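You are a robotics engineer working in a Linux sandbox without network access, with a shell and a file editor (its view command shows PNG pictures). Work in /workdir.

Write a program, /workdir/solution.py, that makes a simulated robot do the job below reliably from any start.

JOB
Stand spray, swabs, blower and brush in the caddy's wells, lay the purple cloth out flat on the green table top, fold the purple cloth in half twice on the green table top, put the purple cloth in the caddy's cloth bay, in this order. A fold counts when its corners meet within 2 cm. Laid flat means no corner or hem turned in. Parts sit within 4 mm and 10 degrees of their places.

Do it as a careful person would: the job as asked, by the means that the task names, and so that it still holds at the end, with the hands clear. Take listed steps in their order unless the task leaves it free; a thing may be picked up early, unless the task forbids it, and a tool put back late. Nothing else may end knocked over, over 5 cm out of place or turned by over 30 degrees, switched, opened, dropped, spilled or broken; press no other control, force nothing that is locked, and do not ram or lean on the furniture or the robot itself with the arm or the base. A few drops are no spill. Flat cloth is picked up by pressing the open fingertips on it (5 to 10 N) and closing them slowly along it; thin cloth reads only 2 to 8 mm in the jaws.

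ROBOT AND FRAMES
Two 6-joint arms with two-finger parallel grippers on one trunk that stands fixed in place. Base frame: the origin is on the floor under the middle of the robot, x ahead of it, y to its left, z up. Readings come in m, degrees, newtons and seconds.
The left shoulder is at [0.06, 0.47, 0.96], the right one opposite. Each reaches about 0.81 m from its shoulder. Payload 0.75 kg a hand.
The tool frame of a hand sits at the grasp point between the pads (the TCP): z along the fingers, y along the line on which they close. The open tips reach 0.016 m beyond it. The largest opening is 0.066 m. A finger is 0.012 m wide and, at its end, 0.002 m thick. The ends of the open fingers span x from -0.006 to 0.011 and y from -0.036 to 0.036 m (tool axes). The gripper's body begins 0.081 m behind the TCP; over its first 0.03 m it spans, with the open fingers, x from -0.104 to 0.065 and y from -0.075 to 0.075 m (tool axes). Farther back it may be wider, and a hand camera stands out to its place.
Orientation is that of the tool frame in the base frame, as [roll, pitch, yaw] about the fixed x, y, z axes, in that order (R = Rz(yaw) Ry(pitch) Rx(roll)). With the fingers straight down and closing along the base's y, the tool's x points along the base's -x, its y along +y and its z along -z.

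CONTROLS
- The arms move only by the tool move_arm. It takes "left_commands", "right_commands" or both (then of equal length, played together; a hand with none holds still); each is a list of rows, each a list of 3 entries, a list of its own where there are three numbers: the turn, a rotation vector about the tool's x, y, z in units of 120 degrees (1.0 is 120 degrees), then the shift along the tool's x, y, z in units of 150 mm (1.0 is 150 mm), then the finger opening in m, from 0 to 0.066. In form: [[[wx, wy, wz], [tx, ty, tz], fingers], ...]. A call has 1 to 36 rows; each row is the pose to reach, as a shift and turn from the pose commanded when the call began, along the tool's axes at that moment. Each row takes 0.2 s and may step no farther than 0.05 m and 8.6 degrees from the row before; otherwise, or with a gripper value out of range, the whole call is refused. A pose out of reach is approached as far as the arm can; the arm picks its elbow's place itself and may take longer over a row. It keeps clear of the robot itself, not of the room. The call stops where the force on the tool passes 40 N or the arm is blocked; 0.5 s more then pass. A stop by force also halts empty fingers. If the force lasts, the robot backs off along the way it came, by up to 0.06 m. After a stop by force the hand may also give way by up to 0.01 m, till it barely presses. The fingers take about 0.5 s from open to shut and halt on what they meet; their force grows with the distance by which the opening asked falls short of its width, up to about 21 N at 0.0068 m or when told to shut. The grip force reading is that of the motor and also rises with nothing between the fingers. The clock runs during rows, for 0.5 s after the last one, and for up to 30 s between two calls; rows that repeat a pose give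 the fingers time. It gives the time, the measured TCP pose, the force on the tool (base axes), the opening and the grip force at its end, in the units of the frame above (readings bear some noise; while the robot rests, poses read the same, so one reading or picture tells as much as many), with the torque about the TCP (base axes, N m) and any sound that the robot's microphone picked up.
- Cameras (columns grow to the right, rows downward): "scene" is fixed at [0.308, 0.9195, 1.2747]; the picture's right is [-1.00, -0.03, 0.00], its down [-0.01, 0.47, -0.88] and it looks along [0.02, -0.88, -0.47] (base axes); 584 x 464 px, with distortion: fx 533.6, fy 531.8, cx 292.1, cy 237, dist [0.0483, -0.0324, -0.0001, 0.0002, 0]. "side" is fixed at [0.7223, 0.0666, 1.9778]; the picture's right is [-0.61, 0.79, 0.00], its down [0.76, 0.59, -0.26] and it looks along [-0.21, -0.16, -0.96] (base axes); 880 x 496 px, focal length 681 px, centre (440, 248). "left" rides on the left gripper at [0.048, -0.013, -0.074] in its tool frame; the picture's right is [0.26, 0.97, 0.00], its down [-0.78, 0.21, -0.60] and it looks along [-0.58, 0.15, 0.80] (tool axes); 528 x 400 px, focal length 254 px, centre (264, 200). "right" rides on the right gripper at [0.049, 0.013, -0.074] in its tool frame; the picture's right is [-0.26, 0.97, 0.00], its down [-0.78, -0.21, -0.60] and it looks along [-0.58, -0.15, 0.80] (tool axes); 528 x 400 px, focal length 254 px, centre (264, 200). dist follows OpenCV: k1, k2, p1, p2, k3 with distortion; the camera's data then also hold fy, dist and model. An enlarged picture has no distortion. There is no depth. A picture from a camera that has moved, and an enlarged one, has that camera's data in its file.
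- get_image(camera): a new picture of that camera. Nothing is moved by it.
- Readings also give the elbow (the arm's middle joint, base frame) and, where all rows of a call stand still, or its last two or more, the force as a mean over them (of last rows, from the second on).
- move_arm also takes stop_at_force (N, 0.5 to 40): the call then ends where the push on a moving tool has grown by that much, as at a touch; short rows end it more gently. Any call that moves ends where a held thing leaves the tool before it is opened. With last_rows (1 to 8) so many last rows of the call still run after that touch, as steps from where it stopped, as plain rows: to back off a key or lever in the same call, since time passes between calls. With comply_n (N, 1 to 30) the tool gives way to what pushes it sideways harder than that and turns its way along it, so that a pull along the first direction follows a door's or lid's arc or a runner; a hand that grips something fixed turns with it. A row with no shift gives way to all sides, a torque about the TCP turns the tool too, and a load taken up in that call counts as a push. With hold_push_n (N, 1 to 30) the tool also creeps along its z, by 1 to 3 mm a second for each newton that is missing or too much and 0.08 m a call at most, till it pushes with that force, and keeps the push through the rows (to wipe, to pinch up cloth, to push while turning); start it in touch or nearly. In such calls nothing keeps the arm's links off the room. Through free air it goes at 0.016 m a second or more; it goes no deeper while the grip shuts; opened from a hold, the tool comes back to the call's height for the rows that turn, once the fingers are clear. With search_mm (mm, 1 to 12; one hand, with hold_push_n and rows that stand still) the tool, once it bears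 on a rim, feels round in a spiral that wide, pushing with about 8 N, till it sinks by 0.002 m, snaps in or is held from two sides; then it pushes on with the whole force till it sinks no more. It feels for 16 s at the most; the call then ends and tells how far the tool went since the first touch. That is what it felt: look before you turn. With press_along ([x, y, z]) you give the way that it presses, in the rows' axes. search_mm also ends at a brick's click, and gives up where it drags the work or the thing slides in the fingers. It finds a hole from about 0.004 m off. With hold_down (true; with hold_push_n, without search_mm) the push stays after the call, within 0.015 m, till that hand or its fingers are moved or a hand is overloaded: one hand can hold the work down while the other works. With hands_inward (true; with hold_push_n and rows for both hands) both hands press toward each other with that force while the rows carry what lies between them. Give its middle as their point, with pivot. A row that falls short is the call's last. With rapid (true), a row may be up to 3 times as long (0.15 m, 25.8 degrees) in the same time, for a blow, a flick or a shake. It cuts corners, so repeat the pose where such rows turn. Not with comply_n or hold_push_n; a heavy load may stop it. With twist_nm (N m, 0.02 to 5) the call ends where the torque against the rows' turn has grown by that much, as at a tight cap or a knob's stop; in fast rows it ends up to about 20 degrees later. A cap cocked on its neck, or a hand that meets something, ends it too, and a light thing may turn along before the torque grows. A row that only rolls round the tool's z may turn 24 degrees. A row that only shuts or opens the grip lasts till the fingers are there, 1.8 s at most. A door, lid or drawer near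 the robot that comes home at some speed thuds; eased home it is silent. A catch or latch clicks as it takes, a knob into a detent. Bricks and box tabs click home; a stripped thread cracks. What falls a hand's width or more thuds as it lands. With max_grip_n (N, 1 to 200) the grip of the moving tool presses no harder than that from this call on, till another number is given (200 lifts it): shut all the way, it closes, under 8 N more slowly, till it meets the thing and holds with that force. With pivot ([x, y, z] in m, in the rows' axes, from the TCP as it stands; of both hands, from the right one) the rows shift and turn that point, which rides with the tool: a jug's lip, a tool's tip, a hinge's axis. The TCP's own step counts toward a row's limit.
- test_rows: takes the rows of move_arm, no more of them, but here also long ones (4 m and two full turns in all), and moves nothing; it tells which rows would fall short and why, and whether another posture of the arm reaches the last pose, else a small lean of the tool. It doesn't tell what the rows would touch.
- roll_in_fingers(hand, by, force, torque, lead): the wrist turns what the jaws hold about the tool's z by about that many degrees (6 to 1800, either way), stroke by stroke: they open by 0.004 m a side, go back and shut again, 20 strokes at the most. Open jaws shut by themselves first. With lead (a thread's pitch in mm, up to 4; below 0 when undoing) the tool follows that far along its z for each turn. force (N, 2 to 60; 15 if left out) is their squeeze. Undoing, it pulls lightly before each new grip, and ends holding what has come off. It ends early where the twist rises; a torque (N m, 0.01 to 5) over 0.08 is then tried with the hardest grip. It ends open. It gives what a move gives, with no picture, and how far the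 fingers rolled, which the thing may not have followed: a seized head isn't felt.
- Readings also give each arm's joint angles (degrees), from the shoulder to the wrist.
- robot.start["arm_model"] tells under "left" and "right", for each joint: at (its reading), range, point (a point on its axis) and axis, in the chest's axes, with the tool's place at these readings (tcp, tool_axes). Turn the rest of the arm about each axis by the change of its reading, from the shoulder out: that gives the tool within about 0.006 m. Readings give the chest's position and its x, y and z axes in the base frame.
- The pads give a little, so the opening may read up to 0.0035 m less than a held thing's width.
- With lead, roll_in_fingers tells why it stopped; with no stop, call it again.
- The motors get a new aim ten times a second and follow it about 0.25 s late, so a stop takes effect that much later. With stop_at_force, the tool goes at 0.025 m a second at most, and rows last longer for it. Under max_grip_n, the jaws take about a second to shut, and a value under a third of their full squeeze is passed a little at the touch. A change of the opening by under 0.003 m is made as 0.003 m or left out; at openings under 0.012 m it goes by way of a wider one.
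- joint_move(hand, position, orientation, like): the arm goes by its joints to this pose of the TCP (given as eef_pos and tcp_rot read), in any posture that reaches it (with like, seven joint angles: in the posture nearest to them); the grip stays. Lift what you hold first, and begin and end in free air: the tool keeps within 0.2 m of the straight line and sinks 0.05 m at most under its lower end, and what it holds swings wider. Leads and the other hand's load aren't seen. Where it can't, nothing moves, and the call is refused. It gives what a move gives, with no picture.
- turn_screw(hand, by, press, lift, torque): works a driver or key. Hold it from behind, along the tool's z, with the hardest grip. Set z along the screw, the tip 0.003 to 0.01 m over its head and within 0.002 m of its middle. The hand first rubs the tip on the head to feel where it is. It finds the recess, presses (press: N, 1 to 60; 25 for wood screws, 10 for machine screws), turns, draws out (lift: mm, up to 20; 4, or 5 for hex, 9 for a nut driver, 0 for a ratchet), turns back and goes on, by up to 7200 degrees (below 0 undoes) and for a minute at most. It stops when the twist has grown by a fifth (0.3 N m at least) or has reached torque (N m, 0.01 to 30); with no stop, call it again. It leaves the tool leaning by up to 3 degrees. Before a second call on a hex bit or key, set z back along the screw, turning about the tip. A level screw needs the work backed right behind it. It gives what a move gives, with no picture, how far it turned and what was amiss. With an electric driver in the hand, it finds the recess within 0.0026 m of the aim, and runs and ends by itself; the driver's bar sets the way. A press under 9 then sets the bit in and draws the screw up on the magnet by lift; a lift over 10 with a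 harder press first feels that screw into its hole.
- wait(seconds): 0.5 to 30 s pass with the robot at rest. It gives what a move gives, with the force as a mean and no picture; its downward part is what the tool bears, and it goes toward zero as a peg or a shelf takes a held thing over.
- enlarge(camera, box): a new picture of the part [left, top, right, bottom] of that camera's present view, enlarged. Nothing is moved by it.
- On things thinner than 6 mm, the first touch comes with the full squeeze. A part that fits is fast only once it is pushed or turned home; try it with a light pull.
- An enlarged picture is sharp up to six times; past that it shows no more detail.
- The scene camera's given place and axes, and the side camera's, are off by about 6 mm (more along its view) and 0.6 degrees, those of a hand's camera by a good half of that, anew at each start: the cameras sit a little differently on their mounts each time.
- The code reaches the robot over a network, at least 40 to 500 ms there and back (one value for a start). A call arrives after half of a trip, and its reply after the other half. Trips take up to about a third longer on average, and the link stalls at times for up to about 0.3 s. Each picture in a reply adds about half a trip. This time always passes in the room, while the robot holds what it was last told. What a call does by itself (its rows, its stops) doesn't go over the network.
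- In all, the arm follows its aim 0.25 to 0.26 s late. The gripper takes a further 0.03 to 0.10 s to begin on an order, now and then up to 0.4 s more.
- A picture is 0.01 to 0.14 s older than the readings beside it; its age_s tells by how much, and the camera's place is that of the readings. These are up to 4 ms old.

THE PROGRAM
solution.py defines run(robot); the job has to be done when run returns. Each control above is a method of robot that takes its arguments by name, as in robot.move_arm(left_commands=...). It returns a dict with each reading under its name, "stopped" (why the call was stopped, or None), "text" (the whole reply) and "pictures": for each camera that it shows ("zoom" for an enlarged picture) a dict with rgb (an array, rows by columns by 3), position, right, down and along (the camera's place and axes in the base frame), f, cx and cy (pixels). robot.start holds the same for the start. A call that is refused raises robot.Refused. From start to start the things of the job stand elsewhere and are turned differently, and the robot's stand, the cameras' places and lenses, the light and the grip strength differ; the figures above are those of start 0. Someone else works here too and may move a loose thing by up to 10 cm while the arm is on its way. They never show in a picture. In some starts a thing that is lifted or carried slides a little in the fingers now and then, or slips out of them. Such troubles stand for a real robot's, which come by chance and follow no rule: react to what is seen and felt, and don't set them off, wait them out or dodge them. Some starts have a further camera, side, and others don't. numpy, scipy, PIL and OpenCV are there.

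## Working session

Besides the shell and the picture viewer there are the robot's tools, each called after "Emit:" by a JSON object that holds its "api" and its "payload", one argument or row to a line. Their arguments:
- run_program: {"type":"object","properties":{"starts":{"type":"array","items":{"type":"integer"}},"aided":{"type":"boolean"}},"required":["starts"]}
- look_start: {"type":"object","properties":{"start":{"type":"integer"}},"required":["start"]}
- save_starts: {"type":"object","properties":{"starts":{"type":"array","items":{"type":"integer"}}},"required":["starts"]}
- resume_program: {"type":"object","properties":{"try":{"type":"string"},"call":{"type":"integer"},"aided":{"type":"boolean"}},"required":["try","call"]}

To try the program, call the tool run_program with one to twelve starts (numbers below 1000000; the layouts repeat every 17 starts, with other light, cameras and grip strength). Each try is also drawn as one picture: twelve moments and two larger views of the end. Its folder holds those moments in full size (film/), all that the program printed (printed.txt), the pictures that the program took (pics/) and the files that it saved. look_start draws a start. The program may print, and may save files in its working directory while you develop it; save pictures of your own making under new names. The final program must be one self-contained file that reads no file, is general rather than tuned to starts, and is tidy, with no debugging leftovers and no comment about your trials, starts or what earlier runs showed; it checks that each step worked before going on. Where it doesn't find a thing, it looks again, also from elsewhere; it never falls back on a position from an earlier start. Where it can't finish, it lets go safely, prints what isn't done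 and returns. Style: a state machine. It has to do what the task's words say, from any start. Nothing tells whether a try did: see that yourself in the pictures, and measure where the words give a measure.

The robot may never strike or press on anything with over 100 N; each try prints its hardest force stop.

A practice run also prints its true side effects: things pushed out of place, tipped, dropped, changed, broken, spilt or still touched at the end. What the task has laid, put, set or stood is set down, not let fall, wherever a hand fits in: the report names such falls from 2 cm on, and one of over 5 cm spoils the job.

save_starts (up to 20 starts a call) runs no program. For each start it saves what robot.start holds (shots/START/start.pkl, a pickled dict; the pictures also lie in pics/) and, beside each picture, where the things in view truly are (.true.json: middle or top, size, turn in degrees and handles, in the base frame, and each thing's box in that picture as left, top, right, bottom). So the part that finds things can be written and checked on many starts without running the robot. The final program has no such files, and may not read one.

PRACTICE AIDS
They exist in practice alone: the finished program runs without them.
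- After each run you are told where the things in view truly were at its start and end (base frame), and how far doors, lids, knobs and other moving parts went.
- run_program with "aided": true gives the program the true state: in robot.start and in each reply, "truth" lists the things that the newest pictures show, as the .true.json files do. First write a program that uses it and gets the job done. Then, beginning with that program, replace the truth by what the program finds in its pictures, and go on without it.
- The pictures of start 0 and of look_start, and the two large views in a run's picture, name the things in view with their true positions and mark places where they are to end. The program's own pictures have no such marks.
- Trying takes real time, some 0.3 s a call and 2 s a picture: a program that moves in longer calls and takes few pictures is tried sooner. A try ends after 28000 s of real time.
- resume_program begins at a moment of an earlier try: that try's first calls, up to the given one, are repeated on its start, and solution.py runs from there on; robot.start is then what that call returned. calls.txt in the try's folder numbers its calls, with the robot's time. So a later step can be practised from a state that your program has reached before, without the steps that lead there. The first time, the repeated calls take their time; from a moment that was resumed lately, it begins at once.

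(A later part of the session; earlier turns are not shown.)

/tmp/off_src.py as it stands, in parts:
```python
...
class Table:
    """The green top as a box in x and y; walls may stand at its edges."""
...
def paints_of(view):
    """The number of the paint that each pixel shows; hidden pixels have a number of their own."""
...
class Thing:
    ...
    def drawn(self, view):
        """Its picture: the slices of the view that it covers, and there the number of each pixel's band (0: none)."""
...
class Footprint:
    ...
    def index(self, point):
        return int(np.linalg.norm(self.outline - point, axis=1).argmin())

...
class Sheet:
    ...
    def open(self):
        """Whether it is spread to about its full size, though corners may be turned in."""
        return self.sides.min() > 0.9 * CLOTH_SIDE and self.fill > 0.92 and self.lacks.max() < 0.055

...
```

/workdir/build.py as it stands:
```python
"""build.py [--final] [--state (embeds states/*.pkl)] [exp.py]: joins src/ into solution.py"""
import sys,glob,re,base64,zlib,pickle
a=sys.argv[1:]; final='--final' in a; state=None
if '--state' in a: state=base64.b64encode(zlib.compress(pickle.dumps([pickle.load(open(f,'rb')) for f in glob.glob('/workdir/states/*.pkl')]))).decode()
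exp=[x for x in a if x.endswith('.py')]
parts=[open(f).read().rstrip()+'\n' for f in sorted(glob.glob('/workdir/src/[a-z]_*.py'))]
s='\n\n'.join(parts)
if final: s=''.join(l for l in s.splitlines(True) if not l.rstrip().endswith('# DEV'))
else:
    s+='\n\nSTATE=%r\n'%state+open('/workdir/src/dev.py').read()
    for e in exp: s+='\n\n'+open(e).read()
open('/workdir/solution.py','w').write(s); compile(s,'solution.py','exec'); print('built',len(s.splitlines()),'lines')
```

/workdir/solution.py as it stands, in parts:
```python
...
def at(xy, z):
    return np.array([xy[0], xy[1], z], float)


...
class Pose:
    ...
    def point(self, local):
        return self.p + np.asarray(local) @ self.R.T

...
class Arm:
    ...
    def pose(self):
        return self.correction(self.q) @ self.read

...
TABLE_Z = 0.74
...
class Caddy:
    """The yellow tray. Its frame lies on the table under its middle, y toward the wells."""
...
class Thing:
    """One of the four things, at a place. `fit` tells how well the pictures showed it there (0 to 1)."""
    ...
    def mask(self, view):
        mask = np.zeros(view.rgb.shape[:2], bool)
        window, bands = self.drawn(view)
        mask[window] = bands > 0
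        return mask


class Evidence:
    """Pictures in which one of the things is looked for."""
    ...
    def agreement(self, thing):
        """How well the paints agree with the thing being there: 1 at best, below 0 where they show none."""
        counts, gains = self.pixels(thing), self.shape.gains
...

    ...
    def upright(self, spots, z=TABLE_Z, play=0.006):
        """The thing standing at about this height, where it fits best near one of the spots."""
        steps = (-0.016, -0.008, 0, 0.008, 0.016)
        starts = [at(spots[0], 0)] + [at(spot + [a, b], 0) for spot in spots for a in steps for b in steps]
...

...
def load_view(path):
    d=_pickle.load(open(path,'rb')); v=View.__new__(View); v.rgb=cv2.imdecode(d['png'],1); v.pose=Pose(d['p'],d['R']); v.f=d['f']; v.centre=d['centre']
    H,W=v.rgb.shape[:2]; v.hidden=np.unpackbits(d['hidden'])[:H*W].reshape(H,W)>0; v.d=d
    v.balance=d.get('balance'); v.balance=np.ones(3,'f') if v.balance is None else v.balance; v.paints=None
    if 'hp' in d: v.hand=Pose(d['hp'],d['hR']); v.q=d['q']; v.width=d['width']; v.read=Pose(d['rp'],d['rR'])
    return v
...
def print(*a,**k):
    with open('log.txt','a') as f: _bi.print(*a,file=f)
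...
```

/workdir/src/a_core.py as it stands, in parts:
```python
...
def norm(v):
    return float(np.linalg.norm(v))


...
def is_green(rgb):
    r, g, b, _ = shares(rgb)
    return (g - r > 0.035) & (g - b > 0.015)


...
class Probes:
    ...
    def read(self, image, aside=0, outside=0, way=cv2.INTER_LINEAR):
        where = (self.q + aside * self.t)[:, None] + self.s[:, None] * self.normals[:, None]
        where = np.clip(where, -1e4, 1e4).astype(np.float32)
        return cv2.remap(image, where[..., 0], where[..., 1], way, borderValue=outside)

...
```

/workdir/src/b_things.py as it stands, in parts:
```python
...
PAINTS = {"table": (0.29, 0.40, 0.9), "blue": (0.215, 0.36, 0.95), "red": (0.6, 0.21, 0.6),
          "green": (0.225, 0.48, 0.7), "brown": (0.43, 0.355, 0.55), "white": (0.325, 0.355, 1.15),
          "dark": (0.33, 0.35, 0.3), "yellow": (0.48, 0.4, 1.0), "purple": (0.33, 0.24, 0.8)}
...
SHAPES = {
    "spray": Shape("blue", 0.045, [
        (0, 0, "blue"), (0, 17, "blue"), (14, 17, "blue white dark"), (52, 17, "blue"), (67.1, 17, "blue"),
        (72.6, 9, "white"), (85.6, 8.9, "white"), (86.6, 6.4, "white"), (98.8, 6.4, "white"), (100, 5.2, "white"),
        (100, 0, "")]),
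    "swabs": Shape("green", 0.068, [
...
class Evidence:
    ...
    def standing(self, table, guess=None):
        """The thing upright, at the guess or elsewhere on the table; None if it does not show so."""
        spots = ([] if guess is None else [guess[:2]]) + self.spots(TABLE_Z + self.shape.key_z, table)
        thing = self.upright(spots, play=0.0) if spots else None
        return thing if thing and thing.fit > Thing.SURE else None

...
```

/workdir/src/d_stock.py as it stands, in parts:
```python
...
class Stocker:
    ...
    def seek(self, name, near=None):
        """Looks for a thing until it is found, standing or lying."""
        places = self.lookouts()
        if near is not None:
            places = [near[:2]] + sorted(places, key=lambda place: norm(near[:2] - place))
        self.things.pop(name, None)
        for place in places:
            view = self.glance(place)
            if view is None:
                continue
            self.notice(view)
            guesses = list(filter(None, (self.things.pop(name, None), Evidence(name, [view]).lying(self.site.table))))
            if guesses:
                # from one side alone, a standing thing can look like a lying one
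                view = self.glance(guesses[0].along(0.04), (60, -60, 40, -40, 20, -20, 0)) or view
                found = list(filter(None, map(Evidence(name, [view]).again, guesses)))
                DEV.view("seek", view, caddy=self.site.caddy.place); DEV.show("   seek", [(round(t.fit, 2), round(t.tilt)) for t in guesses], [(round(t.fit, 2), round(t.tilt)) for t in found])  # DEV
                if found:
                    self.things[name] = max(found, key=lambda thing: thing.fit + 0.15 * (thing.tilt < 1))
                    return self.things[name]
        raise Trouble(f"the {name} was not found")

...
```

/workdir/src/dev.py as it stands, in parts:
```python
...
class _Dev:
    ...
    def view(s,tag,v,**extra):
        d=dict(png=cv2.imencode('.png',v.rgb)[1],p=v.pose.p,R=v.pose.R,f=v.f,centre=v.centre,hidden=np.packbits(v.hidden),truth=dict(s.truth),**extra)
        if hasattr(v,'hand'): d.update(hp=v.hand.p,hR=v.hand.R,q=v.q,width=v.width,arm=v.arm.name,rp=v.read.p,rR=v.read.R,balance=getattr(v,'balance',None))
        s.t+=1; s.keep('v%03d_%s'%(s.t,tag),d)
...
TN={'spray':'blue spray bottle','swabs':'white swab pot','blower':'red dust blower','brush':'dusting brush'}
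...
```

```bash
cd /workdir && sed -n 60,272p src/b_things.py; ls runs/050_start14 | grep -n "around\|seek" | head -40 | tr '\n' ' '
```

```text
                    band = i if above and not (below and self.paints[i - 1] == [self.key]) else i - 1
                    onto = unit(dr[band] * way + dz[band] * UP) * (1 if band == i else -1)
                    parts.append((self.r[i] * way + self.z[i] * UP, np.cross(UP, way), onto, band))
        points, tangents, inward, bands = map(np.array, zip(*parts))
        sight = (eye - points) / np.linalg.norm(eye - points, axis=1, keepdims=True)
        ray = points[:, None] + np.arange(0.002, 0.11, 0.002)[:, None] * sight[:, None]
        seen = (np.hypot(ray[..., 0], ray[..., 1]) > self.radius(ray[..., 2]) - 0.0003).all(1)
        return points[seen], tangents[seen], inward[seen], bands[seen]


SHAPES = {
    "spray": Shape("blue", 0.045, [
        (0, 0, "blue"), (0, 17, "blue"), (14, 17, "blue white dark"), (52, 17, "blue"), (67.1, 17, "blue"),
        (72.6, 9, "white"), (85.6, 8.9, "white"), (86.6, 6.4, "white"), (98.8, 6.4, "white"), (100, 5.2, "white"),
        (100, 0, "")]),
    "swabs": Shape("green", 0.068, [
        (0, 0, "white"), (0, 22.2, "white"), (16, 22.2, "white green"), (58, 22.2, "white"), (63.9, 22.4, "green"),
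        (64, 22.8, "green"), (73, 22.8, "green"), (74, 21.8, "green"), (74, 0, "")]),
    "blower": Shape("red", 0.043, [
        (0, 0, "red"), (0, 14, "red"), (19.3, 14.1, "red"), (27.4, 20.9, "red"), (40, 24.3, "red"), (49.8, 24.2, "red"),
        (62.3, 19.9, "red"), (72, 8.8, "dark"), (76.4, 8.7, "dark"), (76.5, 4.4, "dark"), (108, 1.8, "dark"),
        (108, 0, "")]),
    "brush": Shape("brown", 0.027, [
        (0, 0, "brown"), (0, 11, "brown"), (54.6, 11, "brown"), (56.3, 9.5, ""), (74.1, 9.8, "dark"),
        (99.5, 15.3, "dark"), (106, 12.3, "dark"), (106, 0, "")]),
}


def axis_pose(foot, axis):
    """A frame at a thing's foot with z along its axis."""
    axis = unit(axis)
    side = unit(np.cross(np.eye(3)[np.argmin(abs(axis))], axis))
    return Pose(foot, np.c_[side, np.cross(axis, side), axis])


class Thing:
    """One of the four things, at a place. `fit` tells how well the pictures showed it there (0 to 1)."""

    SURE = 0.2

    def __init__(self, name, foot, axis=UP):
        self.name, self.shape = name, SHAPES[name]
        self.foot, self.axis = np.array(foot, float), unit(axis)
        self.pose = axis_pose(self.foot, self.axis)
        self.fit = 0.0

    def moved(self, motion):
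        return Thing(self.name, motion.point(self.foot), motion.R @ self.axis)

    def blended(self, other, share):
        return Thing(self.name, self.foot + share * (other.foot - self.foot), self.axis + share * (other.axis - self.axis))

    def along(self, z):
        return self.foot + np.multiply.outer(z, self.axis)

    @property
    def tilt(self):
        return float(np.degrees(np.arccos(np.clip(self.axis[2], -1, 1))))

    def gap(self, points):
        """The least distance from the points to its surface."""
        local = self.pose.local(points)
        out = np.hypot(local[:, :1], local[:, 1:2]) - self.shape.radii
        over = np.maximum(abs(local[:, 2:] - self.shape.levels) - 0.004, 0)
        return float(np.where(over > 0, np.hypot(np.maximum(out, 0), over), out).min())

    def skin(self):
        ring = np.c_[direction(np.arange(0, 360, 30)).T, np.zeros(12)]
        local = self.shape.radii[::3, None, None] * ring + self.shape.levels[::3, None, None] * UP
        return self.pose.point(local.reshape(-1, 3))

    def drawn(self, view):
        """Its picture: the slices of the view that it covers, and there the number of each pixel's band (0: none)."""
        shape, size = self.shape, view.rgb.shape[1::-1]
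        rings = view.project(self.pose.point(shape.rings))
        low, high = (np.int32(np.clip(end, 0, size)) for end in (rings.min((0, 1)) - 1, rings.max((0, 1)) + 2))
        bands = np.zeros((high - low)[::-1], np.uint8)
        if bands.size:
            rings = np.int32(16 * np.clip(rings - low, -3000, 3000))
            eye = self.pose.local(view.pose.p)[2]
            for i in np.argsort(-abs((shape.z[1:] + shape.z[:-1]) / 2 - eye), kind="stable"):
                cv2.fillConvexPoly(bands, cv2.convexHull(rings[i:i + 2].reshape(-1, 2)), int(i) + 1, shift=4)
        return (slice(low[1], high[1]), slice(low[0], high[0])), bands

    def mask(self, view):
        mask = np.zeros(view.rgb.shape[:2], bool)
        window, bands = self.drawn(view)
        mask[window] = bands > 0
        return mask


class Evidence:
    """Pictures in which one of the things is looked for."""

    def __init__(self, name, views):
        self.name, self.shape, self.views = name, SHAPES[name], views
        self.paints = [paints_of(view) for view in views]

    def pixels(self, thing):
        """How many pixels of each paint the thing's bands would cover."""
        gains, counts = self.shape.gains, 0
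        for view, paints in zip(self.views, self.paints):
            window, bands = thing.drawn(view)
            if bands.size:
                bands[cv2.erode(bands, np.ones((3, 3))) == 0] = 0
            counts += np.bincount((bands * np.uint8(gains.shape[1]) + paints[window]).ravel(), minlength=gains.size)
        return counts.reshape(gains.shape)

    def score(self, thing):
        return float((self.pixels(thing) * self.shape.gains).sum())

    def agreement(self, thing):
        """How well the paints agree with the thing being there: 1 at best, below 0 where they show none."""
        counts, gains = self.pixels(thing), self.shape.gains
        return float((counts * gains).sum() / max(counts[:, :-1].sum(1) @ gains.max(1), 100))

    def sighting(self, k, thing, reach):
        """Finds the thing's edges in one view. Returns their misses as a function, and how many were sought."""
        view = self.views[k]
        local, tangents, inward, bands = self.shape.outline(thing.pose.local(view.pose.p))
        probes = Probes(view, thing.pose.point(local), tangents @ thing.pose.R.T, inward @ thing.pose.R.T, reach)
        strength = np.linalg.norm(probes.slope(np.sqrt(view.rgb * view.balance + np.float32(0.02))), axis=2)
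        paints = probes.read(self.paints[k], outside=len(PAINTS), way=cv2.INTER_NEAREST)
        match = ndimage.uniform_filter1d(np.float32(self.shape.matches[bands[:, None], paints]), 4, axis=1)
        within = np.roll(match, -4, 1)
        found, pixels = probes.edges(strength, 0.008, (0.1 + within) * (1.3 - np.roll(match, 4, 1)))
        found &= within[:, len(probes.s) // 2:].max(1) > 0.3
        local, pixels, normals, was = local[found], pixels[found], probes.normals[found], thing.pose

        def misses(other):
            points = other.foot + local @ was.R.T @ turn(np.cross(was.R[:, 2], other.axis)).T
            return ((view.project(points) - pixels) * normals).sum(1)

        return misses, probes.free.sum()

    def polish(self, make, x, spread):
        """Lets the edges pull make(x) into place. Returns the thing, and how well it then fits."""
        for reach in (9, 6, 4, 2.5, 1.5):
            sightings, was = [self.sighting(k, make(x), reach) for k in range(len(self.views))], x
            x = least_squares(lambda y: np.concatenate([m(make(y)) for m, _ in sightings] + [(y - was) / spread]), x,
                              loss="cauchy", f_scale=reach / 3, x_scale=spread, max_nfev=8).x
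        thing = make(x)
        support = sum(np.exp(-misses(thing) ** 2).sum() for misses, _ in sightings)
        thing.fit = support / max(sum(count for _, count in sightings), 30) * max(self.agreement(thing), 0)
        return thing

    def fit(self, make, starts, spread, keep=4):
        """The best of the things make(x), searched from the first start and those that suit the paints best."""
        starts = np.array(starts, float)
        scores = np.array([self.score(make(x)) for x in starts])
        tried = [i for i in {0, *np.argsort(-scores)[:keep]} if scores[i] > 20]
        return max((self.polish(make, starts[i], np.array(spread)) for i in tried),
                   key=lambda thing: thing.fit, default=make(starts[0]))

    def spots(self, z, table):
        """Where the larger patches of the thing's own paint lie, if they are at this height."""
        spots = []
        for view, paints in zip(self.views, self.paints):
            mask = ndimage.binary_opening(paints == list(PAINTS).index(self.shape.key), np.ones((3, 3)))
            _, _, stats, middles = cv2.connectedComponentsWithStats(np.uint8(mask))
            places = [view.on_plane(middles[1 + i], z)[:2] for i in np.argsort(-stats[1:, cv2.CC_STAT_AREA])]
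            spots += [place for place in places if table.inset(place) > -0.01][:5]
        return spots

    def upright(self, spots, z=TABLE_Z, play=0.006):
        """The thing standing at about this height, where it fits best near one of the spots."""
        steps = (-0.016, -0.008, 0, 0.008, 0.016)
        starts = [at(spots[0], 0)] + [at(spot + [a, b], 0) for spot in spots for a in steps for b in steps]
        return self.fit(lambda x: Thing(self.name, at(x, z + play * np.tanh(x[2]))), starts, [0.004, 0.004, 0.2])

    def standing(self, table, guess=None):
        """The thing upright, at the guess or elsewhere on the table; None if it does not show so."""
        spots = ([] if guess is None else [guess[:2]]) + self.spots(TABLE_Z + self.shape.key_z, table)
        thing = self.upright(spots, play=0.0) if spots else None
        return thing if thing and thing.fit > Thing.SURE else None

    def again(self, thing):
        """The thing where it was thought to be, more exactly; None if it does not show there."""
        found = self.upright([thing.foot[:2]]) if thing.tilt < 1 else self.loose(thing)
        near = norm(found.along(0.04) - thing.along(0.04)) < 0.014
        return found if near and found.fit > 0.6 * Thing.SURE and found.axis @ thing.axis > 0.94 else None

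    def lying(self, table):
        """The thing on its side; None if it does not show so."""
        z = TABLE_Z + self.shape.radii[6]

        def make(x):
            axis = at(direction(x[2]), 0)
            return Thing(self.name, at(x, z) - self.shape.key_z * axis, axis)

        starts = [(*spot, yaw) for spot in self.spots(z, table) for yaw in range(0, 360, 10)]
        thing = self.loose(self.fit(make, starts, [0.004, 0.004, 5])) if starts else None
        return thing if thing and thing.fit > Thing.SURE and 68 < thing.tilt < 116 else None

    def loose(self, guess):
        """The thing near the guess, free to shift and lean."""
        def make(x):
            foot, top = guess.pose.point([x[:3], [x[3], x[4], x[2] + self.shape.height]])
            return Thing(self.name, foot, top - foot)

        return self.fit(make, [np.zeros(5)], [0.003] * 5)

    def held(self, hand, guess):
        """The thing between the pads of a hand, where it may have slid or swung from the guess."""
        foot, axis = hand.local(guess.foot), guess.axis @ hand.R

        def make(x):
            pitch = turn([x[4], x[2], 0])
            return Thing(self.name, pitch @ (foot + x[0] * axis + [x[1], x[3], 0]), pitch @ axis).moved(hand)

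        starts = [(a, b, c, 0, 0) for a in np.arange(-0.036, 0.013, 0.004) for b in (-0.004, 0, 0.004)
                  for c in np.arange(-0.48, 0.5, 0.08)]
        return self.fit(make, [np.zeros(5)] + starts, [0.002, 0.001, 0.03, 0.0003, 0.004])
30:v023_around.pkl 31:v024_around.pkl 41:v034_around.pkl 42:v035_around.pkl 53:v046_around.pkl 54:v047_around.pkl 66:v059_around.pkl 68:v061_seek.pkl 70:v063_seek.pkl 72:v065_seek.pkl 74:v067_seek.pkl 76:v069_seek.pkl 79:v072_seek.pkl 83:v076_seek.pkl 86:v079_seek.pkl 
```

```bash
cd /workdir && cat dev/off.py; cat > /tmp/t1.py <<'E'
import sys,glob; sys.path.insert(0,'/workdir')
from solution import *
ims=[]
for f in ['v058_notice','v059_around','v060_notice','v061_seek','v063_seek','v065_seek','v071_notice','v072_seek']:
    g=glob.glob('/workdir/runs/050_start14/'+f[:4]+'*')[0]
    v=load_view(g); c=Caddy(*v.d['caddy'])
    t=v.d['truth']['dusting brush']['centre']; cc=v.d['truth']['yellow cleaning caddy']['centre']
    p=c.pose.point(np.array(t)-[cc[0],cc[1],.74]); th=Thing('brush',at(p,TABLE_Z))
    e=Evidence('brush',[v]); r=e.upright([p[:2]])
    print(g[-16:],v.d['arm'],round(r.fit,2),((r.foot-th.foot)*1e3).round(1),'agree',round(e.agreement(th),2))
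    im=v.rgb.copy(); m=th.mask(v); cs=cv2.findContours(np.uint8(m),cv2.RETR_EXTERNAL,cv2.CHAIN_APPROX_NONE)[0]; cv2.drawContours(im,cs,-1,(255,0,255),1)
    ims.append(cv2.resize(im,(396,300)))
cv2.imwrite('/workdir/dev/m.png',np.vstack([np.hstack(ims[:4]),np.hstack(ims[4:])])[...,::-1])
E
python3 /tmp/t1.py
```

```text
"""offline helpers: from off import *; site=off_site('runs/X')"""
import sys,glob,pickle,os
sys.path.insert(0,'/workdir')
src='\n\n'.join(open(f).read() for f in sorted(glob.glob('/workdir/src/[a-z]_*.py')))+'\nSTATE=None\n'+open('/workdir/src/dev.py').read()
open('/tmp/off_src.py','w').write(src)
exec(compile(src,'/tmp/off_src.py','exec'))
def off_site(path):
    S=pickle.load(open(path if path.endswith('.pkl') else path+'/state.pkl','rb'))
    for h in HANDS: S['start']['pictures'][h]['rgb']=np.zeros((400,528,3),'u1')
    class _R: start=S['start']
    rig=Rig(_R); site=Site(rig)
    for h,a in rig.arms.items():
        a.errors=S['errors'][h]; site.fingers[h]=np.unpackbits(S['fingers'][h])[:400*528].reshape(400,528)>0
    site.balance=S.get('balance',site.balance); site.caddy=Caddy(*S['caddy']); site.table=Table.__new__(Table); site.table.low,site.table.high=S['table']
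    return site
def off_foot(files):
    views=[load_view(f) for f in files]
    rough=Footprint(views[:1],[.45,-.2],.42,cell=.003)
    reach=np.linalg.norm(rough.outline-rough.middle,axis=1).max()+.025
    return Footprint(views,rough.middle,reach+.02),views
```

View /workdir/dev/m.png

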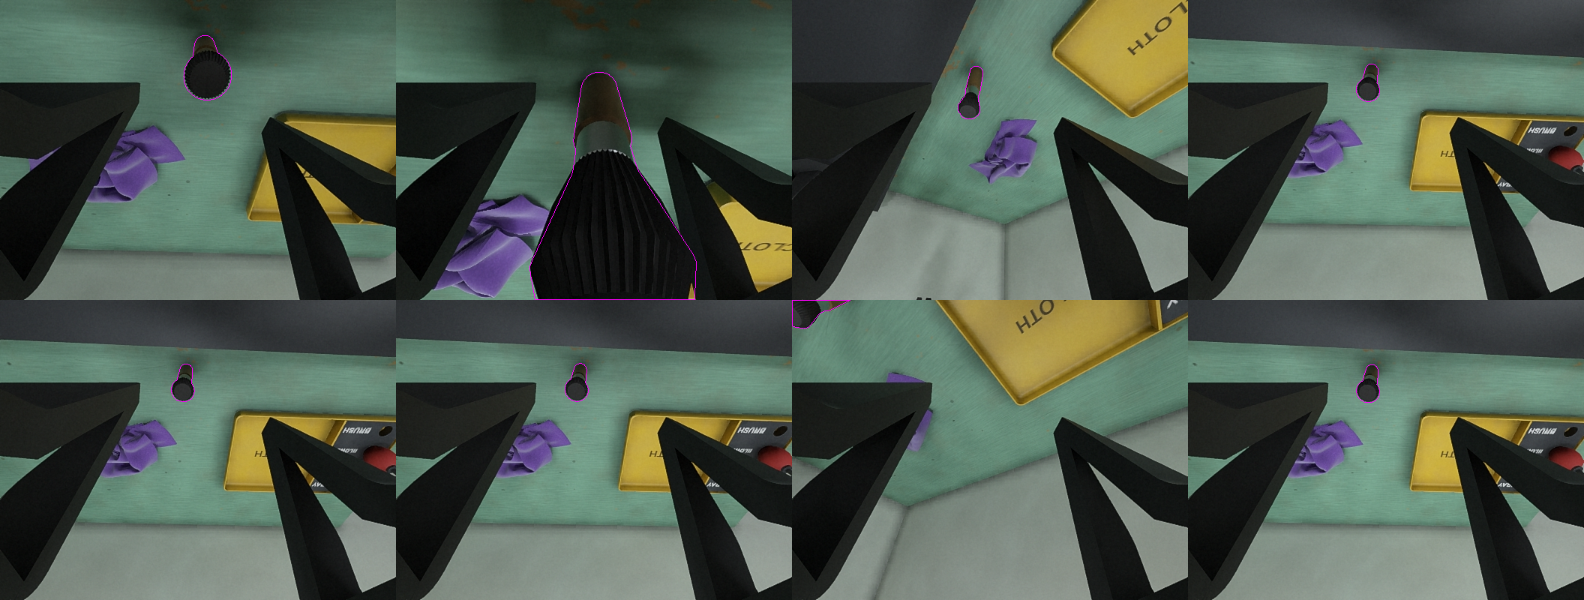

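```bash
cd /workdir && cat log.txt; rm -f log.txt; sed -n 1,58p src/b_things.py
```

```text
/v058_notice.pkl left 0.17 [ 1.   0.2 -5.7] agree 0.43
/v059_around.pkl left 0.11 [ 0.  -0.2 -0.9] agree 0.43
/v060_notice.pkl left 0.36 [ 0.4 -2.5 -4. ] agree 0.79
14/v061_seek.pkl left 0.0 [0. 0. 0.] agree -0.06
14/v063_seek.pkl left 0.0 [0. 0. 0.] agree -0.08
14/v065_seek.pkl left 0.0 [0. 0. 0.] agree -0.03
/v071_notice.pkl left 0.57 [ 0.2 -0.9 -0.7] agree 0.98
14/v072_seek.pkl left 0.0 [0. 0. 0.] agree 0.04
# ------------------------------------------------------------------ the four things

TABLE_TINT = np.array([0.29, 0.40, 0.31])
# red and green share, and brightness beside the table's, once the picture is balanced on the table
PAINTS = {"table": (0.29, 0.40, 0.9), "blue": (0.215, 0.36, 0.95), "red": (0.6, 0.21, 0.6),
          "green": (0.225, 0.48, 0.7), "brown": (0.43, 0.355, 0.55), "white": (0.325, 0.355, 1.15),
          "dark": (0.33, 0.35, 0.3), "yellow": (0.48, 0.4, 1.0), "purple": (0.33, 0.24, 0.8)}


def paints_of(view):
    """The number of the paint that each pixel shows; hidden pixels have a number of their own."""
    if view.paints is None:
        f = cv2.GaussianBlur(view.rgb.astype(np.float32), (0, 0), 0.7) * view.balance + 0.005
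        total = f.sum(2)
        red, green, light = f[..., 0] / total, f[..., 1] / total, np.log(np.maximum(total, 0.25))
        trust = np.clip(total / 0.35, 0, 1) ** 2
        view.paints = np.uint8(np.argmin([trust * (((red - r) / 0.028) ** 2 + ((green - g) / 0.02) ** 2)
                                          + ((light - np.log(v)) / 0.3) ** 2 for r, g, v in PAINTS.values()], 0))
    return np.where(view.hidden, np.uint8(len(PAINTS)), view.paints)


class Shape:
    """A body of revolution. Its rings run from the foot up: height and radius in mm, and the paints above."""

    def __init__(self, key, key_z, rings):
        self.key, self.key_z = key, key_z
        self.z, self.r = np.array([ring[:2] for ring in rings], float).T / 1000
        self.paints = [ring[2].split() for ring in rings[:-1]]
        self.plain = np.array([len(paints) < 2 for paints in self.paints])
        self.height = self.z[-1]
        circle = np.c_[direction(np.arange(0, 360, 12)).T, np.zeros(30)]
        self.rings = self.r[:, None, None] * circle + self.z[:, None, None] * UP
        self.levels = np.linspace(0, self.height, 16)
        self.radii = np.array([max(self.radius(z + np.linspace(-0.004, 0.004, 9))) for z in self.levels])
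        # by band and paint: whether they match, and what such a pixel counts
        self.matches = np.array([[p in paints for p in [*PAINTS, None]] for paints in self.paints])
        weights = [1.0 if paints == [key] else 0.6 if key in paints else 0.05 * len(paints) for paints in self.paints]
        against = [-0.4 if p == "dark" else -1.0 for p in PAINTS] + [0.0]
        self.gains = np.r_[[np.zeros(len(against))], np.where(self.matches, 1, against) * np.c_[weights]]

    def radius(self, z):
        return np.interp(z, self.z[1:-1], self.r[1:-1], left=0, right=0)

    def outline(self, eye):
        """Its edges as seen from `eye`, in its own frame: points, tangents, ways onto it, bands."""
        dz, dr, parts = np.diff(self.z), np.diff(self.r), []
        out, facing = norm(eye[:2]), heading(eye)
        level = dz * self.r[:-1] + dr * (eye[2] - self.z[:-1])
        for i in range(len(dz)):
            if dz[i] > 0.002 and abs(level[i]) < dz[i] * out:
                shares = np.arange(0.001, dz[i], 0.002)[:, None] / dz[i]
                for sign in (-1, 1):
                    way = at(direction(facing + sign * np.degrees(np.arccos(level[i] / dz[i] / out))), 0)
                    parts += [(self.r[i] * way + self.z[i] * UP + share * (dr[i] * way + dz[i] * UP),
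                               unit(dr[i] * way + dz[i] * UP), -way, i) for share in shares]
            for angle in np.arange(0, 360, 0.14 / self.r[i]) if i else ():
                way = at(direction(facing + angle), 0)
                below, above = dz[i - 1:i + 1] * out * np.cos(np.radians(angle)) > level[i - 1:i + 1]
```

```bash
cd /workdir && cat > /tmp/t1.py <<'E'
import sys,glob; sys.path.insert(0,'/workdir/dev')
from off import *
import matplotlib; 
E
python3 -c "import matplotlib" 2>&1 | tail -1
cat > /tmp/t1.py <<'E'
import sys,glob; sys.path.insert(0,'/workdir/dev')
from off import *
rows=[]
for run in ['050_start14','050_start3','049_start0','049_start1','049_start6','049_start7','049_start9','049_start11','049_start12','025_start2','025_start8']:
  n=0
  for g in sorted(glob.glob('/workdir/runs/%s/v*.pkl'%run))[18:]:
    if not any(k in g for k in('notice','around','seek')): continue
    v=load_view(g); T=v.d['truth']
    if 'dusting brush' not in T or 'caddy' not in v.d: continue
    t=T['dusting brush']['centre']; cc=T['yellow cleaning caddy']['centre']; c=Caddy(*v.d['caddy'])
    if abs(t[2]-.793)>.002 or abs(T['yellow cleaning caddy']['yaw']+90)>.5: continue
    th=Thing('brush',at(c.pose.point(np.array(t)-[cc[0],cc[1],.74]),TABLE_Z))
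    w,b=th.drawn(v)
    if not b.size: continue
    b[cv2.erode(b,np.ones((3,3)))==0]=0
    f=(cv2.GaussianBlur(v.rgb.astype(np.float32),(0,0),.7)*v.balance+.005)[w]; ok=~v.hidden[w]
    o=[]
    for band in (2,5):
        m=(b==band)&ok
        if m.sum()<25: break
        p=f[m]; tot=p.sum(1); pa=np.bincount(paints_of(v)[w][m],minlength=10)/m.sum()
        o.append('n%4d r%.3f g%.3f t%.2f brown%.2f dark%.2f'%(m.sum(),np.median(p[:,0]/tot),np.median(p[:,1]/tot),np.median(tot),pa[4],pa[6]))
    if len(o)==2 and (n<3 or run=='050_start14' and n<12): print(run,g[-15:-4],' | '.join(o)); n+=1
E
python3 /tmp/t1.py
```

```text
ModuleNotFoundError: No module named 'matplotlib'
050_start14 v021_notice n 345 r0.423 g0.370 t0.52 brown0.90 dark0.07 | n 180 r0.332 g0.363 t0.23 brown0.00 dark0.91
050_start14 v059_around n3029 r0.403 g0.375 t0.28 brown0.38 dark0.61 | n13268 r0.332 g0.354 t0.10 brown0.00 dark1.00
050_start14 v060_notice n 381 r0.417 g0.371 t0.52 brown0.87 dark0.06 | n 176 r0.331 g0.368 t0.24 brown0.00 dark0.91
050_start14 v062_notice n 377 r0.415 g0.372 t0.52 brown0.84 dark0.08 | n 172 r0.326 g0.361 t0.23 brown0.00 dark0.92
050_start14 4/v063_seek n 164 r0.360 g0.387 t0.37 brown0.17 dark0.74 | n  27 r0.312 g0.392 t0.26 brown0.00 dark0.96
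050_start14 v064_notice n 355 r0.421 g0.370 t0.53 brown0.92 dark0.04 | n 191 r0.330 g0.366 t0.22 brown0.00 dark0.93
050_start14 4/v065_seek n 161 r0.368 g0.385 t0.38 brown0.21 dark0.72 | n  25 r0.316 g0.389 t0.28 brown0.00 dark1.00
050_start14 4/v067_seek n 162 r0.356 g0.390 t0.37 brown0.16 dark0.76 | n  27 r0.315 g0.396 t0.23 brown0.00 dark0.96
050_start14 v068_notice n 268 r0.417 g0.376 t0.45 brown0.81 dark0.13 | n 155 r0.325 g0.365 t0.20 brown0.00 dark0.95
050_start14 4/v069_seek n 165 r0.364 g0.387 t0.38 brown0.23 dark0.70 | n  28 r0.308 g0.401 t0.21 brown0.00 dark0.96
050_start14 v070_notice n 245 r0.402 g0.381 t0.44 brown0.76 dark0.18 | n 136 r0.318 g0.382 t0.15 brown0.00 dark0.95
050_start14 v071_notice n 126 r0.426 g0.368 t0.53 brown1.00 dark0.00 | n 436 r0.337 g0.364 t0.21 brown0.00 dark0.97
050_start3 v055_notice n 722 r0.412 g0.359 t0.69 brown0.68 dark0.00 | n 333 r0.328 g0.361 t0.72 brown0.04 dark0.18
050_start3 v056_around n4006 r0.434 g0.354 t0.70 brown0.79 dark0.02 | n10251 r0.342 g0.346 t0.28 brown0.01 dark0.83
050_start3 v057_around n3581 r0.432 g0.355 t0.68 brown0.77 dark0.02 | n8656 r0.341 g0.346 t0.29 brown0.00 dark0.79
049_start1 v021_notice n 350 r0.432 g0.364 t0.45 brown0.92 dark0.06 | n 180 r0.338 g0.361 t0.21 brown0.00 dark0.89
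049_start1 v022_notice n 488 r0.439 g0.360 t0.48 brown0.98 dark0.02 | n 352 r0.343 g0.355 t0.22 brown0.00 dark1.00
049_start6 v021_notice n 349 r0.422 g0.357 t0.58 brown0.95 dark0.01 | n 100 r0.334 g0.364 t0.35 brown0.01 dark0.78
049_start6 v030_notice n 567 r0.457 g0.354 t0.47 brown0.88 dark0.03 | n 144 r0.344 g0.343 t0.24 brown0.03 dark0.84
049_start7 v020_notice n  62 r0.417 g0.370 t0.61 brown0.90 dark0.00 | n  60 r0.351 g0.356 t0.27 brown0.02 dark0.92
049_start7 v021_notice n 280 r0.441 g0.357 t0.66 brown0.93 dark0.00 | n 150 r0.352 g0.349 t0.33 brown0.00 dark0.83
049_start11 v019_notice n 355 r0.413 g0.356 t0.54 brown0.99 dark0.01 | n  89 r0.336 g0.348 t0.27 brown0.00 dark1.00
049_start11 v022_notice n1057 r0.424 g0.362 t0.51 brown0.96 dark0.03 | n 558 r0.338 g0.355 t0.19 brown0.00 dark0.99
049_start11 v032_notice n 393 r0.426 g0.354 t0.54 brown0.86 dark0.02 | n 146 r0.335 g0.346 t0.28 brown0.00 dark0.84
049_start12 v020_notice n 248 r0.442 g0.356 t0.55 brown0.94 dark0.03 | n 145 r0.339 g0.350 t0.31 brown0.05 dark0.92
049_start12 v021_notice n 394 r0.450 g0.350 t0.60 brown0.98 dark0.01 | n 265 r0.343 g0.347 t0.34 brown0.02 dark0.95
049_start12 v029_notice n 200 r0.446 g0.351 t0.67 brown0.79 dark0.01 | n 116 r0.342 g0.344 t0.35 brown0.04 dark0.74
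025_start2 v021_notice n 329 r0.422 g0.366 t0.59 brown0.89 dark0.01 | n 173 r0.334 g0.357 t0.27 brown0.00 dark0.81
025_start2 v022_notice n1031 r0.414 g0.368 t0.52 brown0.89 dark0.03 | n 642 r0.330 g0.359 t0.16 brown0.00 dark0.95
025_start2 v023_around n2078 r0.401 g0.380 t0.37 brown0.93 dark0.05 | n3398 r0.326 g0.374 t0.07 brown0.00 dark1.00
025_start8 v021_notice n 315 r0.418 g0.366 t0.64 brown0.91 dark0.01 | n 167 r0.332 g0.358 t0.28 brown0.00 dark0.95
025_start8 v034_notice n 618 r0.420 g0.367 t0.63 brown0.84 dark0.01 | n 424 r0.335 g0.360 t0.23 brown0.00 dark0.86
025_start8 v035_around n1698 r0.419 g0.369 t0.59 brown0.80 dark0.02 | n1395 r0.334 g0.355 t0.23 brown0.00 dark0.88
```

```bash
cd /workdir && cat > /tmp/reg.py <<'E'
import sys,glob; sys.path.insert(0,'/workdir/dev')
from off import *
import multiprocessing as mp
def one(g):
    v=load_view(g); T=v.d['truth']; out=[]
    if 'caddy' not in v.d or 'yellow cleaning caddy' not in T or abs(T['yellow cleaning caddy']['yaw']+90)>.5: return out
    cc=T['yellow cleaning caddy']['centre']; c=Caddy(*v.d['caddy'])
    table=Table.__new__(Table); table.low=np.array([cc[0]-.22,-.66]); table.high=np.array([cc[0]+.3,.42])
    for n in SHAPES:
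        if TN[n] not in T: continue
        t=T[TN[n]]['centre']
        if abs(t[2]-.74-SHAPES[n].height/2)>.002 or T[TN[n]].get('tilt',0)>3: continue
        th=Thing(n,at(c.pose.point(np.array(t)-[cc[0],cc[1],.74]),TABLE_Z)); m=th.mask(v)
        if (m&~v.hidden).sum()<300: continue
        e=Evidence(n,[v]); a=e.upright([th.foot[:2]]); s=e.standing(table)
        out.append((g,n,a.fit,norm((a.foot-th.foot)[:2]),-1 if s is None else norm((s.foot-th.foot)[:2])))
    return out
if __name__=='__main__':
    fs=[g for run in ['050_start14','050_start3','049_start1','049_start6','049_start7','049_start11','049_start12','025_start2','025_start8'] for g in sorted(glob.glob('/workdir/runs/%s/v*.pkl'%run))[:(90 if run[:3]!='049' else 24)] if any(k in g for k in('notice','around','seek'))]
    with mp.Pool(4) as p: R=sum(p.map(one,fs),[])
    for n in SHAPES:
        r=np.array([x[2:] for x in R if x[1]==n])
        print(n,len(r),'fit q10 %.2f q50 %.2f'%tuple(np.percentile(r[:,0],[10,50])),'fail',(r[:,0]<.12).sum(),'err q90 %.4f'%np.percentile(r[r[:,0]>.12,1],90),'standing none',(r[:,2]<0).sum(),'wrong',(r[:,2]>.012).sum())
E
nproc; time python3 /tmp/reg.py
python3 - <<'E'
p='/workdir/src/b_things.py'; s=open(p).read()
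s=s.replace('''          "dark": (0.33, 0.35, 0.3), "yellow": (0.48, 0.4, 1.0), "purple": (0.33, 0.24, 0.8)}
''','''          "dark": (0.33, 0.35, 0.3), "yellow": (0.48, 0.4, 1.0), "purple": (0.33, 0.24, 0.8)}
IN_SHADE = {"brown": (0.385, 0.38, 0.34), "blue": (0.215, 0.365, 0.5), "red": (0.55, 0.245, 0.32)}
''')
s=s.replace('''        view.paints = np.uint8(np.argmin([trust * (((red - r) / 0.028) ** 2 + ((green - g) / 0.02) ** 2)
                                          + ((light - np.log(v)) / 0.3) ** 2 for r, g, v in PAINTS.values()], 0))
''','''        misses = [trust * (((red - r) / 0.028) ** 2 + ((green - g) / 0.02) ** 2) + ((light - np.log(v)) / 0.3) ** 2
                  for r, g, v in [*PAINTS.values(), *IN_SHADE.values()]]
        view.paints = np.uint8([list(PAINTS).index(name) for name in [*PAINTS, *IN_SHADE]])[np.argmin(misses, 0)]
''')
open(p,'w').write(s)
E
time python3 /tmp/reg.py
```

```text
2
spray 36 fit q10 0.35 q50 0.57 fail 0 err q90 0.0031 standing none 1 wrong 0
swabs 35 fit q10 0.00 q50 0.39 fail 8 err q90 0.0037 standing none 11 wrong 0
blower 47 fit q10 0.28 q50 0.58 fail 1 err q90 0.0029 standing none 8 wrong 0
brush 56 fit q10 0.00 q50 0.45 fail 9 err q90 0.0090 standing none 14 wrong 2
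spray 36 fit q10 0.36 q50 0.57 fail 0 err q90 0.0031 standing none 1 wrong 0
swabs 35 fit q10 0.00 q50 0.39 fail 8 err q90 0.0037 standing none 11 wrong 0
blower 47 fit q10 0.44 q50 0.63 fail 1 err q90 0.0033 standing none 6 wrong 0
brush 56 fit q10 0.46 q50 0.58 fail 0 err q90 0.0083 standing none 2 wrong 1
real	0m55.415s
user	1m45.513s
sys	0m1.189s

real	0m59.288s
user	1m54.631s
sys	0m1.044s
```

```bash
cd /workdir && cat >> /tmp/reg.py <<'E'
    bad=[x for x in R if (x[1]=='swabs' and x[2]<.12) or x[4]>.012 or (x[1]=='brush' and x[3]>.006)]
    ims=[]
    for g,n,*r in bad[:12]:
        print(g[-28:],n,np.round(r,3))
        v=load_view(g); T=v.d['truth']; cc=T['yellow cleaning caddy']['centre']; c=Caddy(*v.d['caddy'])
        th=Thing(n,at(c.pose.point(np.array(T[TN[n]]['centre'])-[cc[0],cc[1],.74]),TABLE_Z))
        im=v.rgb.copy(); cv2.drawContours(im,cv2.findContours(np.uint8(th.mask(v)),cv2.RETR_EXTERNAL,cv2.CHAIN_APPROX_NONE)[0],-1,(255,0,255),1); ims.append(cv2.resize(im,(330,250)))
    ims+= [ims[0]*0]*(12-len(ims))
    cv2.imwrite('/workdir/dev/m.png',np.vstack([np.hstack(ims[i:i+4]) for i in (0,4,8)])[...,::-1])
E
python3 /tmp/reg.py | tail -13
```

```text
brush 56 fit q10 0.46 q50 0.58 fail 0 err q90 0.0083 standing none 2 wrong 1
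/050_start14/v021_notice.pkl swabs [ 0.  0. -1.]
s/050_start3/v021_around.pkl swabs [ 0.116  0.008 -1.   ]
s/050_start3/v041_notice.pkl brush [0.922 0.007 0.005]
s/050_start3/v055_notice.pkl brush [0.675 0.007 0.006]
s/050_start3/v056_around.pkl brush [0.576 0.006 0.006]
s/049_start1/v022_notice.pkl brush [0.694 0.008 0.002]
s/049_start1/v023_around.pkl swabs [ 0.092  0.001 -1.   ]
s/049_start7/v023_around.pkl swabs [ 0.  0. -1.]
/049_start11/v020_notice.pkl swabs [ 0.  0. -1.]
/049_start12/v020_notice.pkl brush [0.575 0.009 0.002]
/049_start12/v021_notice.pkl brush [0.646 0.008 0.001]
/049_start12/v022_around.pkl brush [0.464 0.039 0.061]
```

View /workdir/dev/m.png

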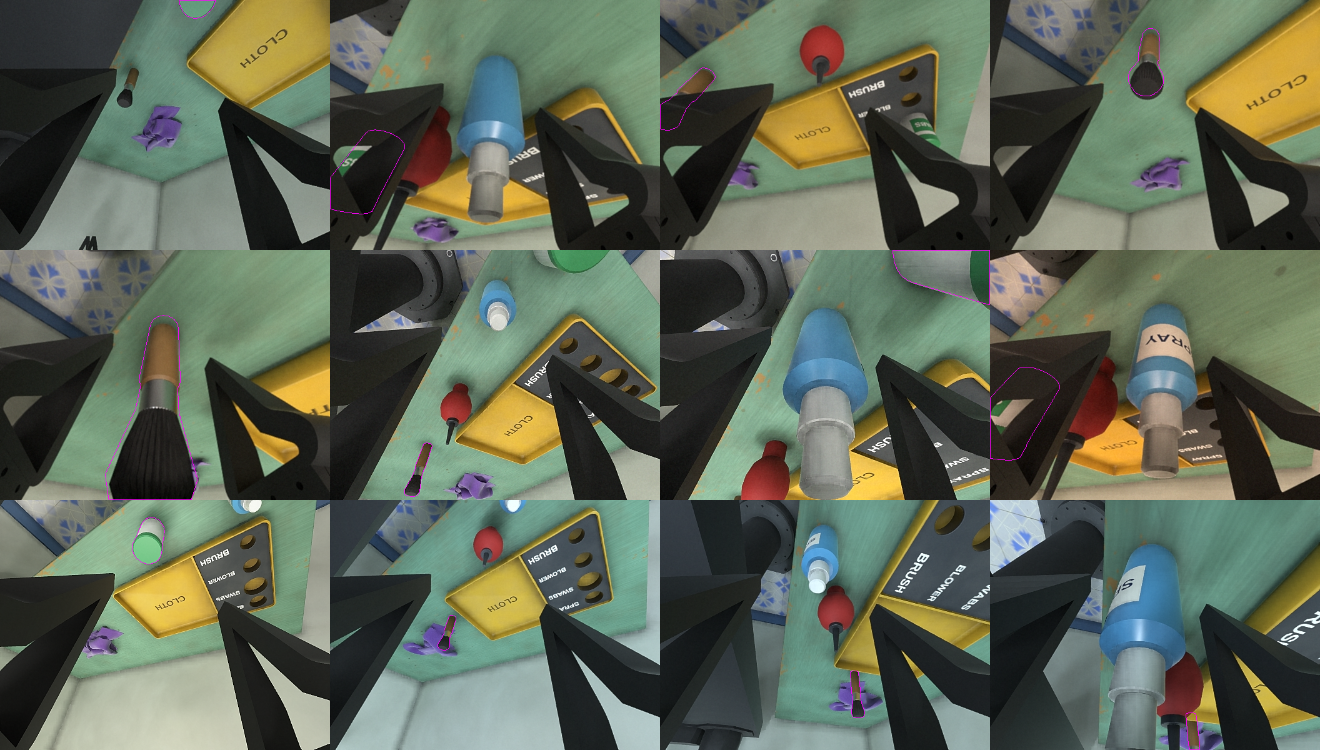

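```bash
cd /workdir && cat > /tmp/t1.py <<'E'
import sys,glob; sys.path.insert(0,'/workdir/dev')
from off import *
for run in ['050_start14','050_start3','049_start0','049_start1','049_start6','049_start7','049_start9','049_start11','049_start12','049_start2','049_start8','049_start4']:
  n=0
  for g in sorted(glob.glob('/workdir/runs/%s/v*.pkl'%run))[18:40]:
    if not any(k in g for k in('notice','around','seek')): continue
    v=load_view(g); T=v.d['truth']
    if 'white swab pot' not in T or 'caddy' not in v.d: continue
    t=T['white swab pot']['centre']; cc=T['yellow cleaning caddy']['centre']; c=Caddy(*v.d['caddy'])
    if abs(t[2]-.777)>.002 or abs(T['yellow cleaning caddy']['yaw']+90)>.5: continue
    th=Thing('swabs',at(c.pose.point(np.array(t)-[cc[0],cc[1],.74]),TABLE_Z))
    w,b=th.drawn(v)
    if not b.size: continue
    b[cv2.erode(b,np.ones((5,5)))==0]=0
    f=(cv2.GaussianBlur(v.rgb.astype(np.float32),(0,0),.7)*v.balance+.005)[w]; ok=~v.hidden[w]
    m=(b==8)&ok
    if m.sum()<150 or n>1: continue
    p=f[m]; tot=p.sum(1); pa=np.bincount(paints_of(v)[w][m],minlength=10)/m.sum()
    tb=is_green(v.rgb)&~th.mask(v); q=(cv2.GaussianBlur(v.rgb.astype(np.float32),(0,0),.7)*v.balance+.005)[tb]; q=q[q.sum(1)>np.percentile(q.sum(1),85)]
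    print(run,g[-15:-4],'n%4d r%.3f g%.3f t%.2f green%.2f table%.2f'%(m.sum(),np.median(p[:,0]/tot),np.median(p[:,1]/tot),np.median(tot),pa[3],pa[0]),' bright table r%.3f g%.3f t%.2f'%(np.median(q[:,0]/q.sum(1)),np.median(q[:,1]/q.sum(1)),np.median(q.sum(1)))); n+=1
E
python3 /tmp/t1.py
```

```text
050_start14 v020_notice n 778 r0.235 g0.468 t1.06 green1.00 table0.00  bright table r0.287 g0.401 t1.27
050_start14 v021_notice n1097 r0.269 g0.424 t1.20 green0.00 table1.00  bright table r0.287 g0.400 t1.23
050_start3 v019_notice n 952 r0.231 g0.476 t0.92 green1.00 table0.00  bright table r0.294 g0.393 t1.21
050_start3 v031_notice n3962 r0.231 g0.479 t0.76 green0.96 table0.04  bright table r0.289 g0.398 t1.03
049_start0 v019_notice n 822 r0.230 g0.477 t0.97 green1.00 table0.00  bright table r0.295 g0.393 t1.17
049_start0 v029_notice n 665 r0.229 g0.478 t0.97 green1.00 table0.00  bright table r0.294 g0.394 t1.17
049_start1 v019_notice n1818 r0.243 g0.460 t0.94 green1.00 table0.00  bright table r0.295 g0.394 t1.09
049_start1 v022_notice n2116 r0.225 g0.489 t0.72 green1.00 table0.00  bright table r0.293 g0.396 t1.09
049_start6 v021_notice n 718 r0.225 g0.483 t0.96 green1.00 table0.00  bright table r0.288 g0.399 t1.15
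049_start7 v019_notice n 893 r0.232 g0.475 t0.96 green1.00 table0.00  bright table r0.291 g0.395 t1.12
049_start7 v020_notice n1452 r0.245 g0.458 t0.98 green1.00 table0.00  bright table r0.291 g0.396 t1.04
049_start9 v019_notice n 631 r0.231 g0.474 t0.96 green1.00 table0.00  bright table r0.295 g0.395 t1.13
049_start9 v020_notice n1501 r0.252 g0.447 t1.09 green0.78 table0.22  bright table r0.294 g0.395 t1.14
049_start11 v019_notice n1019 r0.237 g0.466 t0.98 green1.00 table0.00  bright table r0.296 g0.392 t1.13
049_start11 v020_notice n1469 r0.259 g0.440 t1.11 green0.23 table0.77  bright table r0.295 g0.391 t1.15
049_start12 v019_notice n1777 r0.230 g0.477 t0.99 green1.00 table0.00  bright table r0.290 g0.399 t1.14
049_start12 v029_notice n1701 r0.227 g0.481 t1.01 green0.97 table0.03  bright table r0.291 g0.398 t1.18
049_start2 v019_notice n 993 r0.230 g0.478 t0.89 green1.00 table0.00  bright table r0.295 g0.392 t1.12
049_start2 v020_notice n1091 r0.243 g0.461 t1.11 green1.00 table0.00  bright table r0.294 g0.392 t1.27
049_start8 v019_notice n 578 r0.229 g0.479 t0.90 green1.00 table0.00  bright table r0.292 g0.394 t1.14
049_start8 v020_notice n 665 r0.238 g0.467 t1.07 green0.99 table0.01  bright table r0.294 g0.391 t1.28
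049_start4 v019_notice n 398 r0.229 g0.480 t0.95 green1.00 table0.00  bright table r0.293 g0.394 t1.20
049_start4 v020_notice n 896 r0.234 g0.472 t0.96 green1.00 table0.00  bright table r0.294 g0.392 t1.14
```

```bash
cd /workdir && python3 - <<'E'
p='/workdir/src/b_things.py'; s=open(p).read()
s=s.replace('''IN_SHADE = {"brown": (0.385, 0.38, 0.34), "blue": (0.215, 0.365, 0.5), "red": (0.55, 0.245, 0.32)}
''','''# the same for some of them in shade or glare
ODD_LIGHT = {"brown": (0.385, 0.38, 0.34), "blue": (0.215, 0.365, 0.5), "red": (0.55, 0.245, 0.32),
             "green": (0.245, 0.455, 1.05)}
''').replace('IN_SHADE','ODD_LIGHT')
open(p,'w').write(s)
p='/workdir/src/d_stock.py'; s=open(p).read()
s=s.replace('''                found = list(filter(None, map(Evidence(name, [view]).again, guesses)))
''','''                found = (list(filter(None, map(Evidence(name, [view]).again, guesses)))
                         or [guess for guess in guesses if guess.fit > 2 * Thing.SURE])
''')
open(p,'w').write(s)
E
python3 /tmp/reg.py | head -4; sed -i 's/^MINUTES=.*/MINUTES=45/' exp/full.py && python3 build.py exp/full.py
```

```text
spray 36 fit q10 0.36 q50 0.57 fail 0 err q90 0.0031 standing none 1 wrong 0
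swabs 35 fit q10 0.11 q50 0.45 fail 4 err q90 0.0036 standing none 8 wrong 0
blower 47 fit q10 0.44 q50 0.63 fail 1 err q90 0.0033 standing none 6 wrong 0
brush 56 fit q10 0.46 q50 0.58 fail 0 err q90 0.0083 standing none 2 wrong 1
built 2688 lines
```

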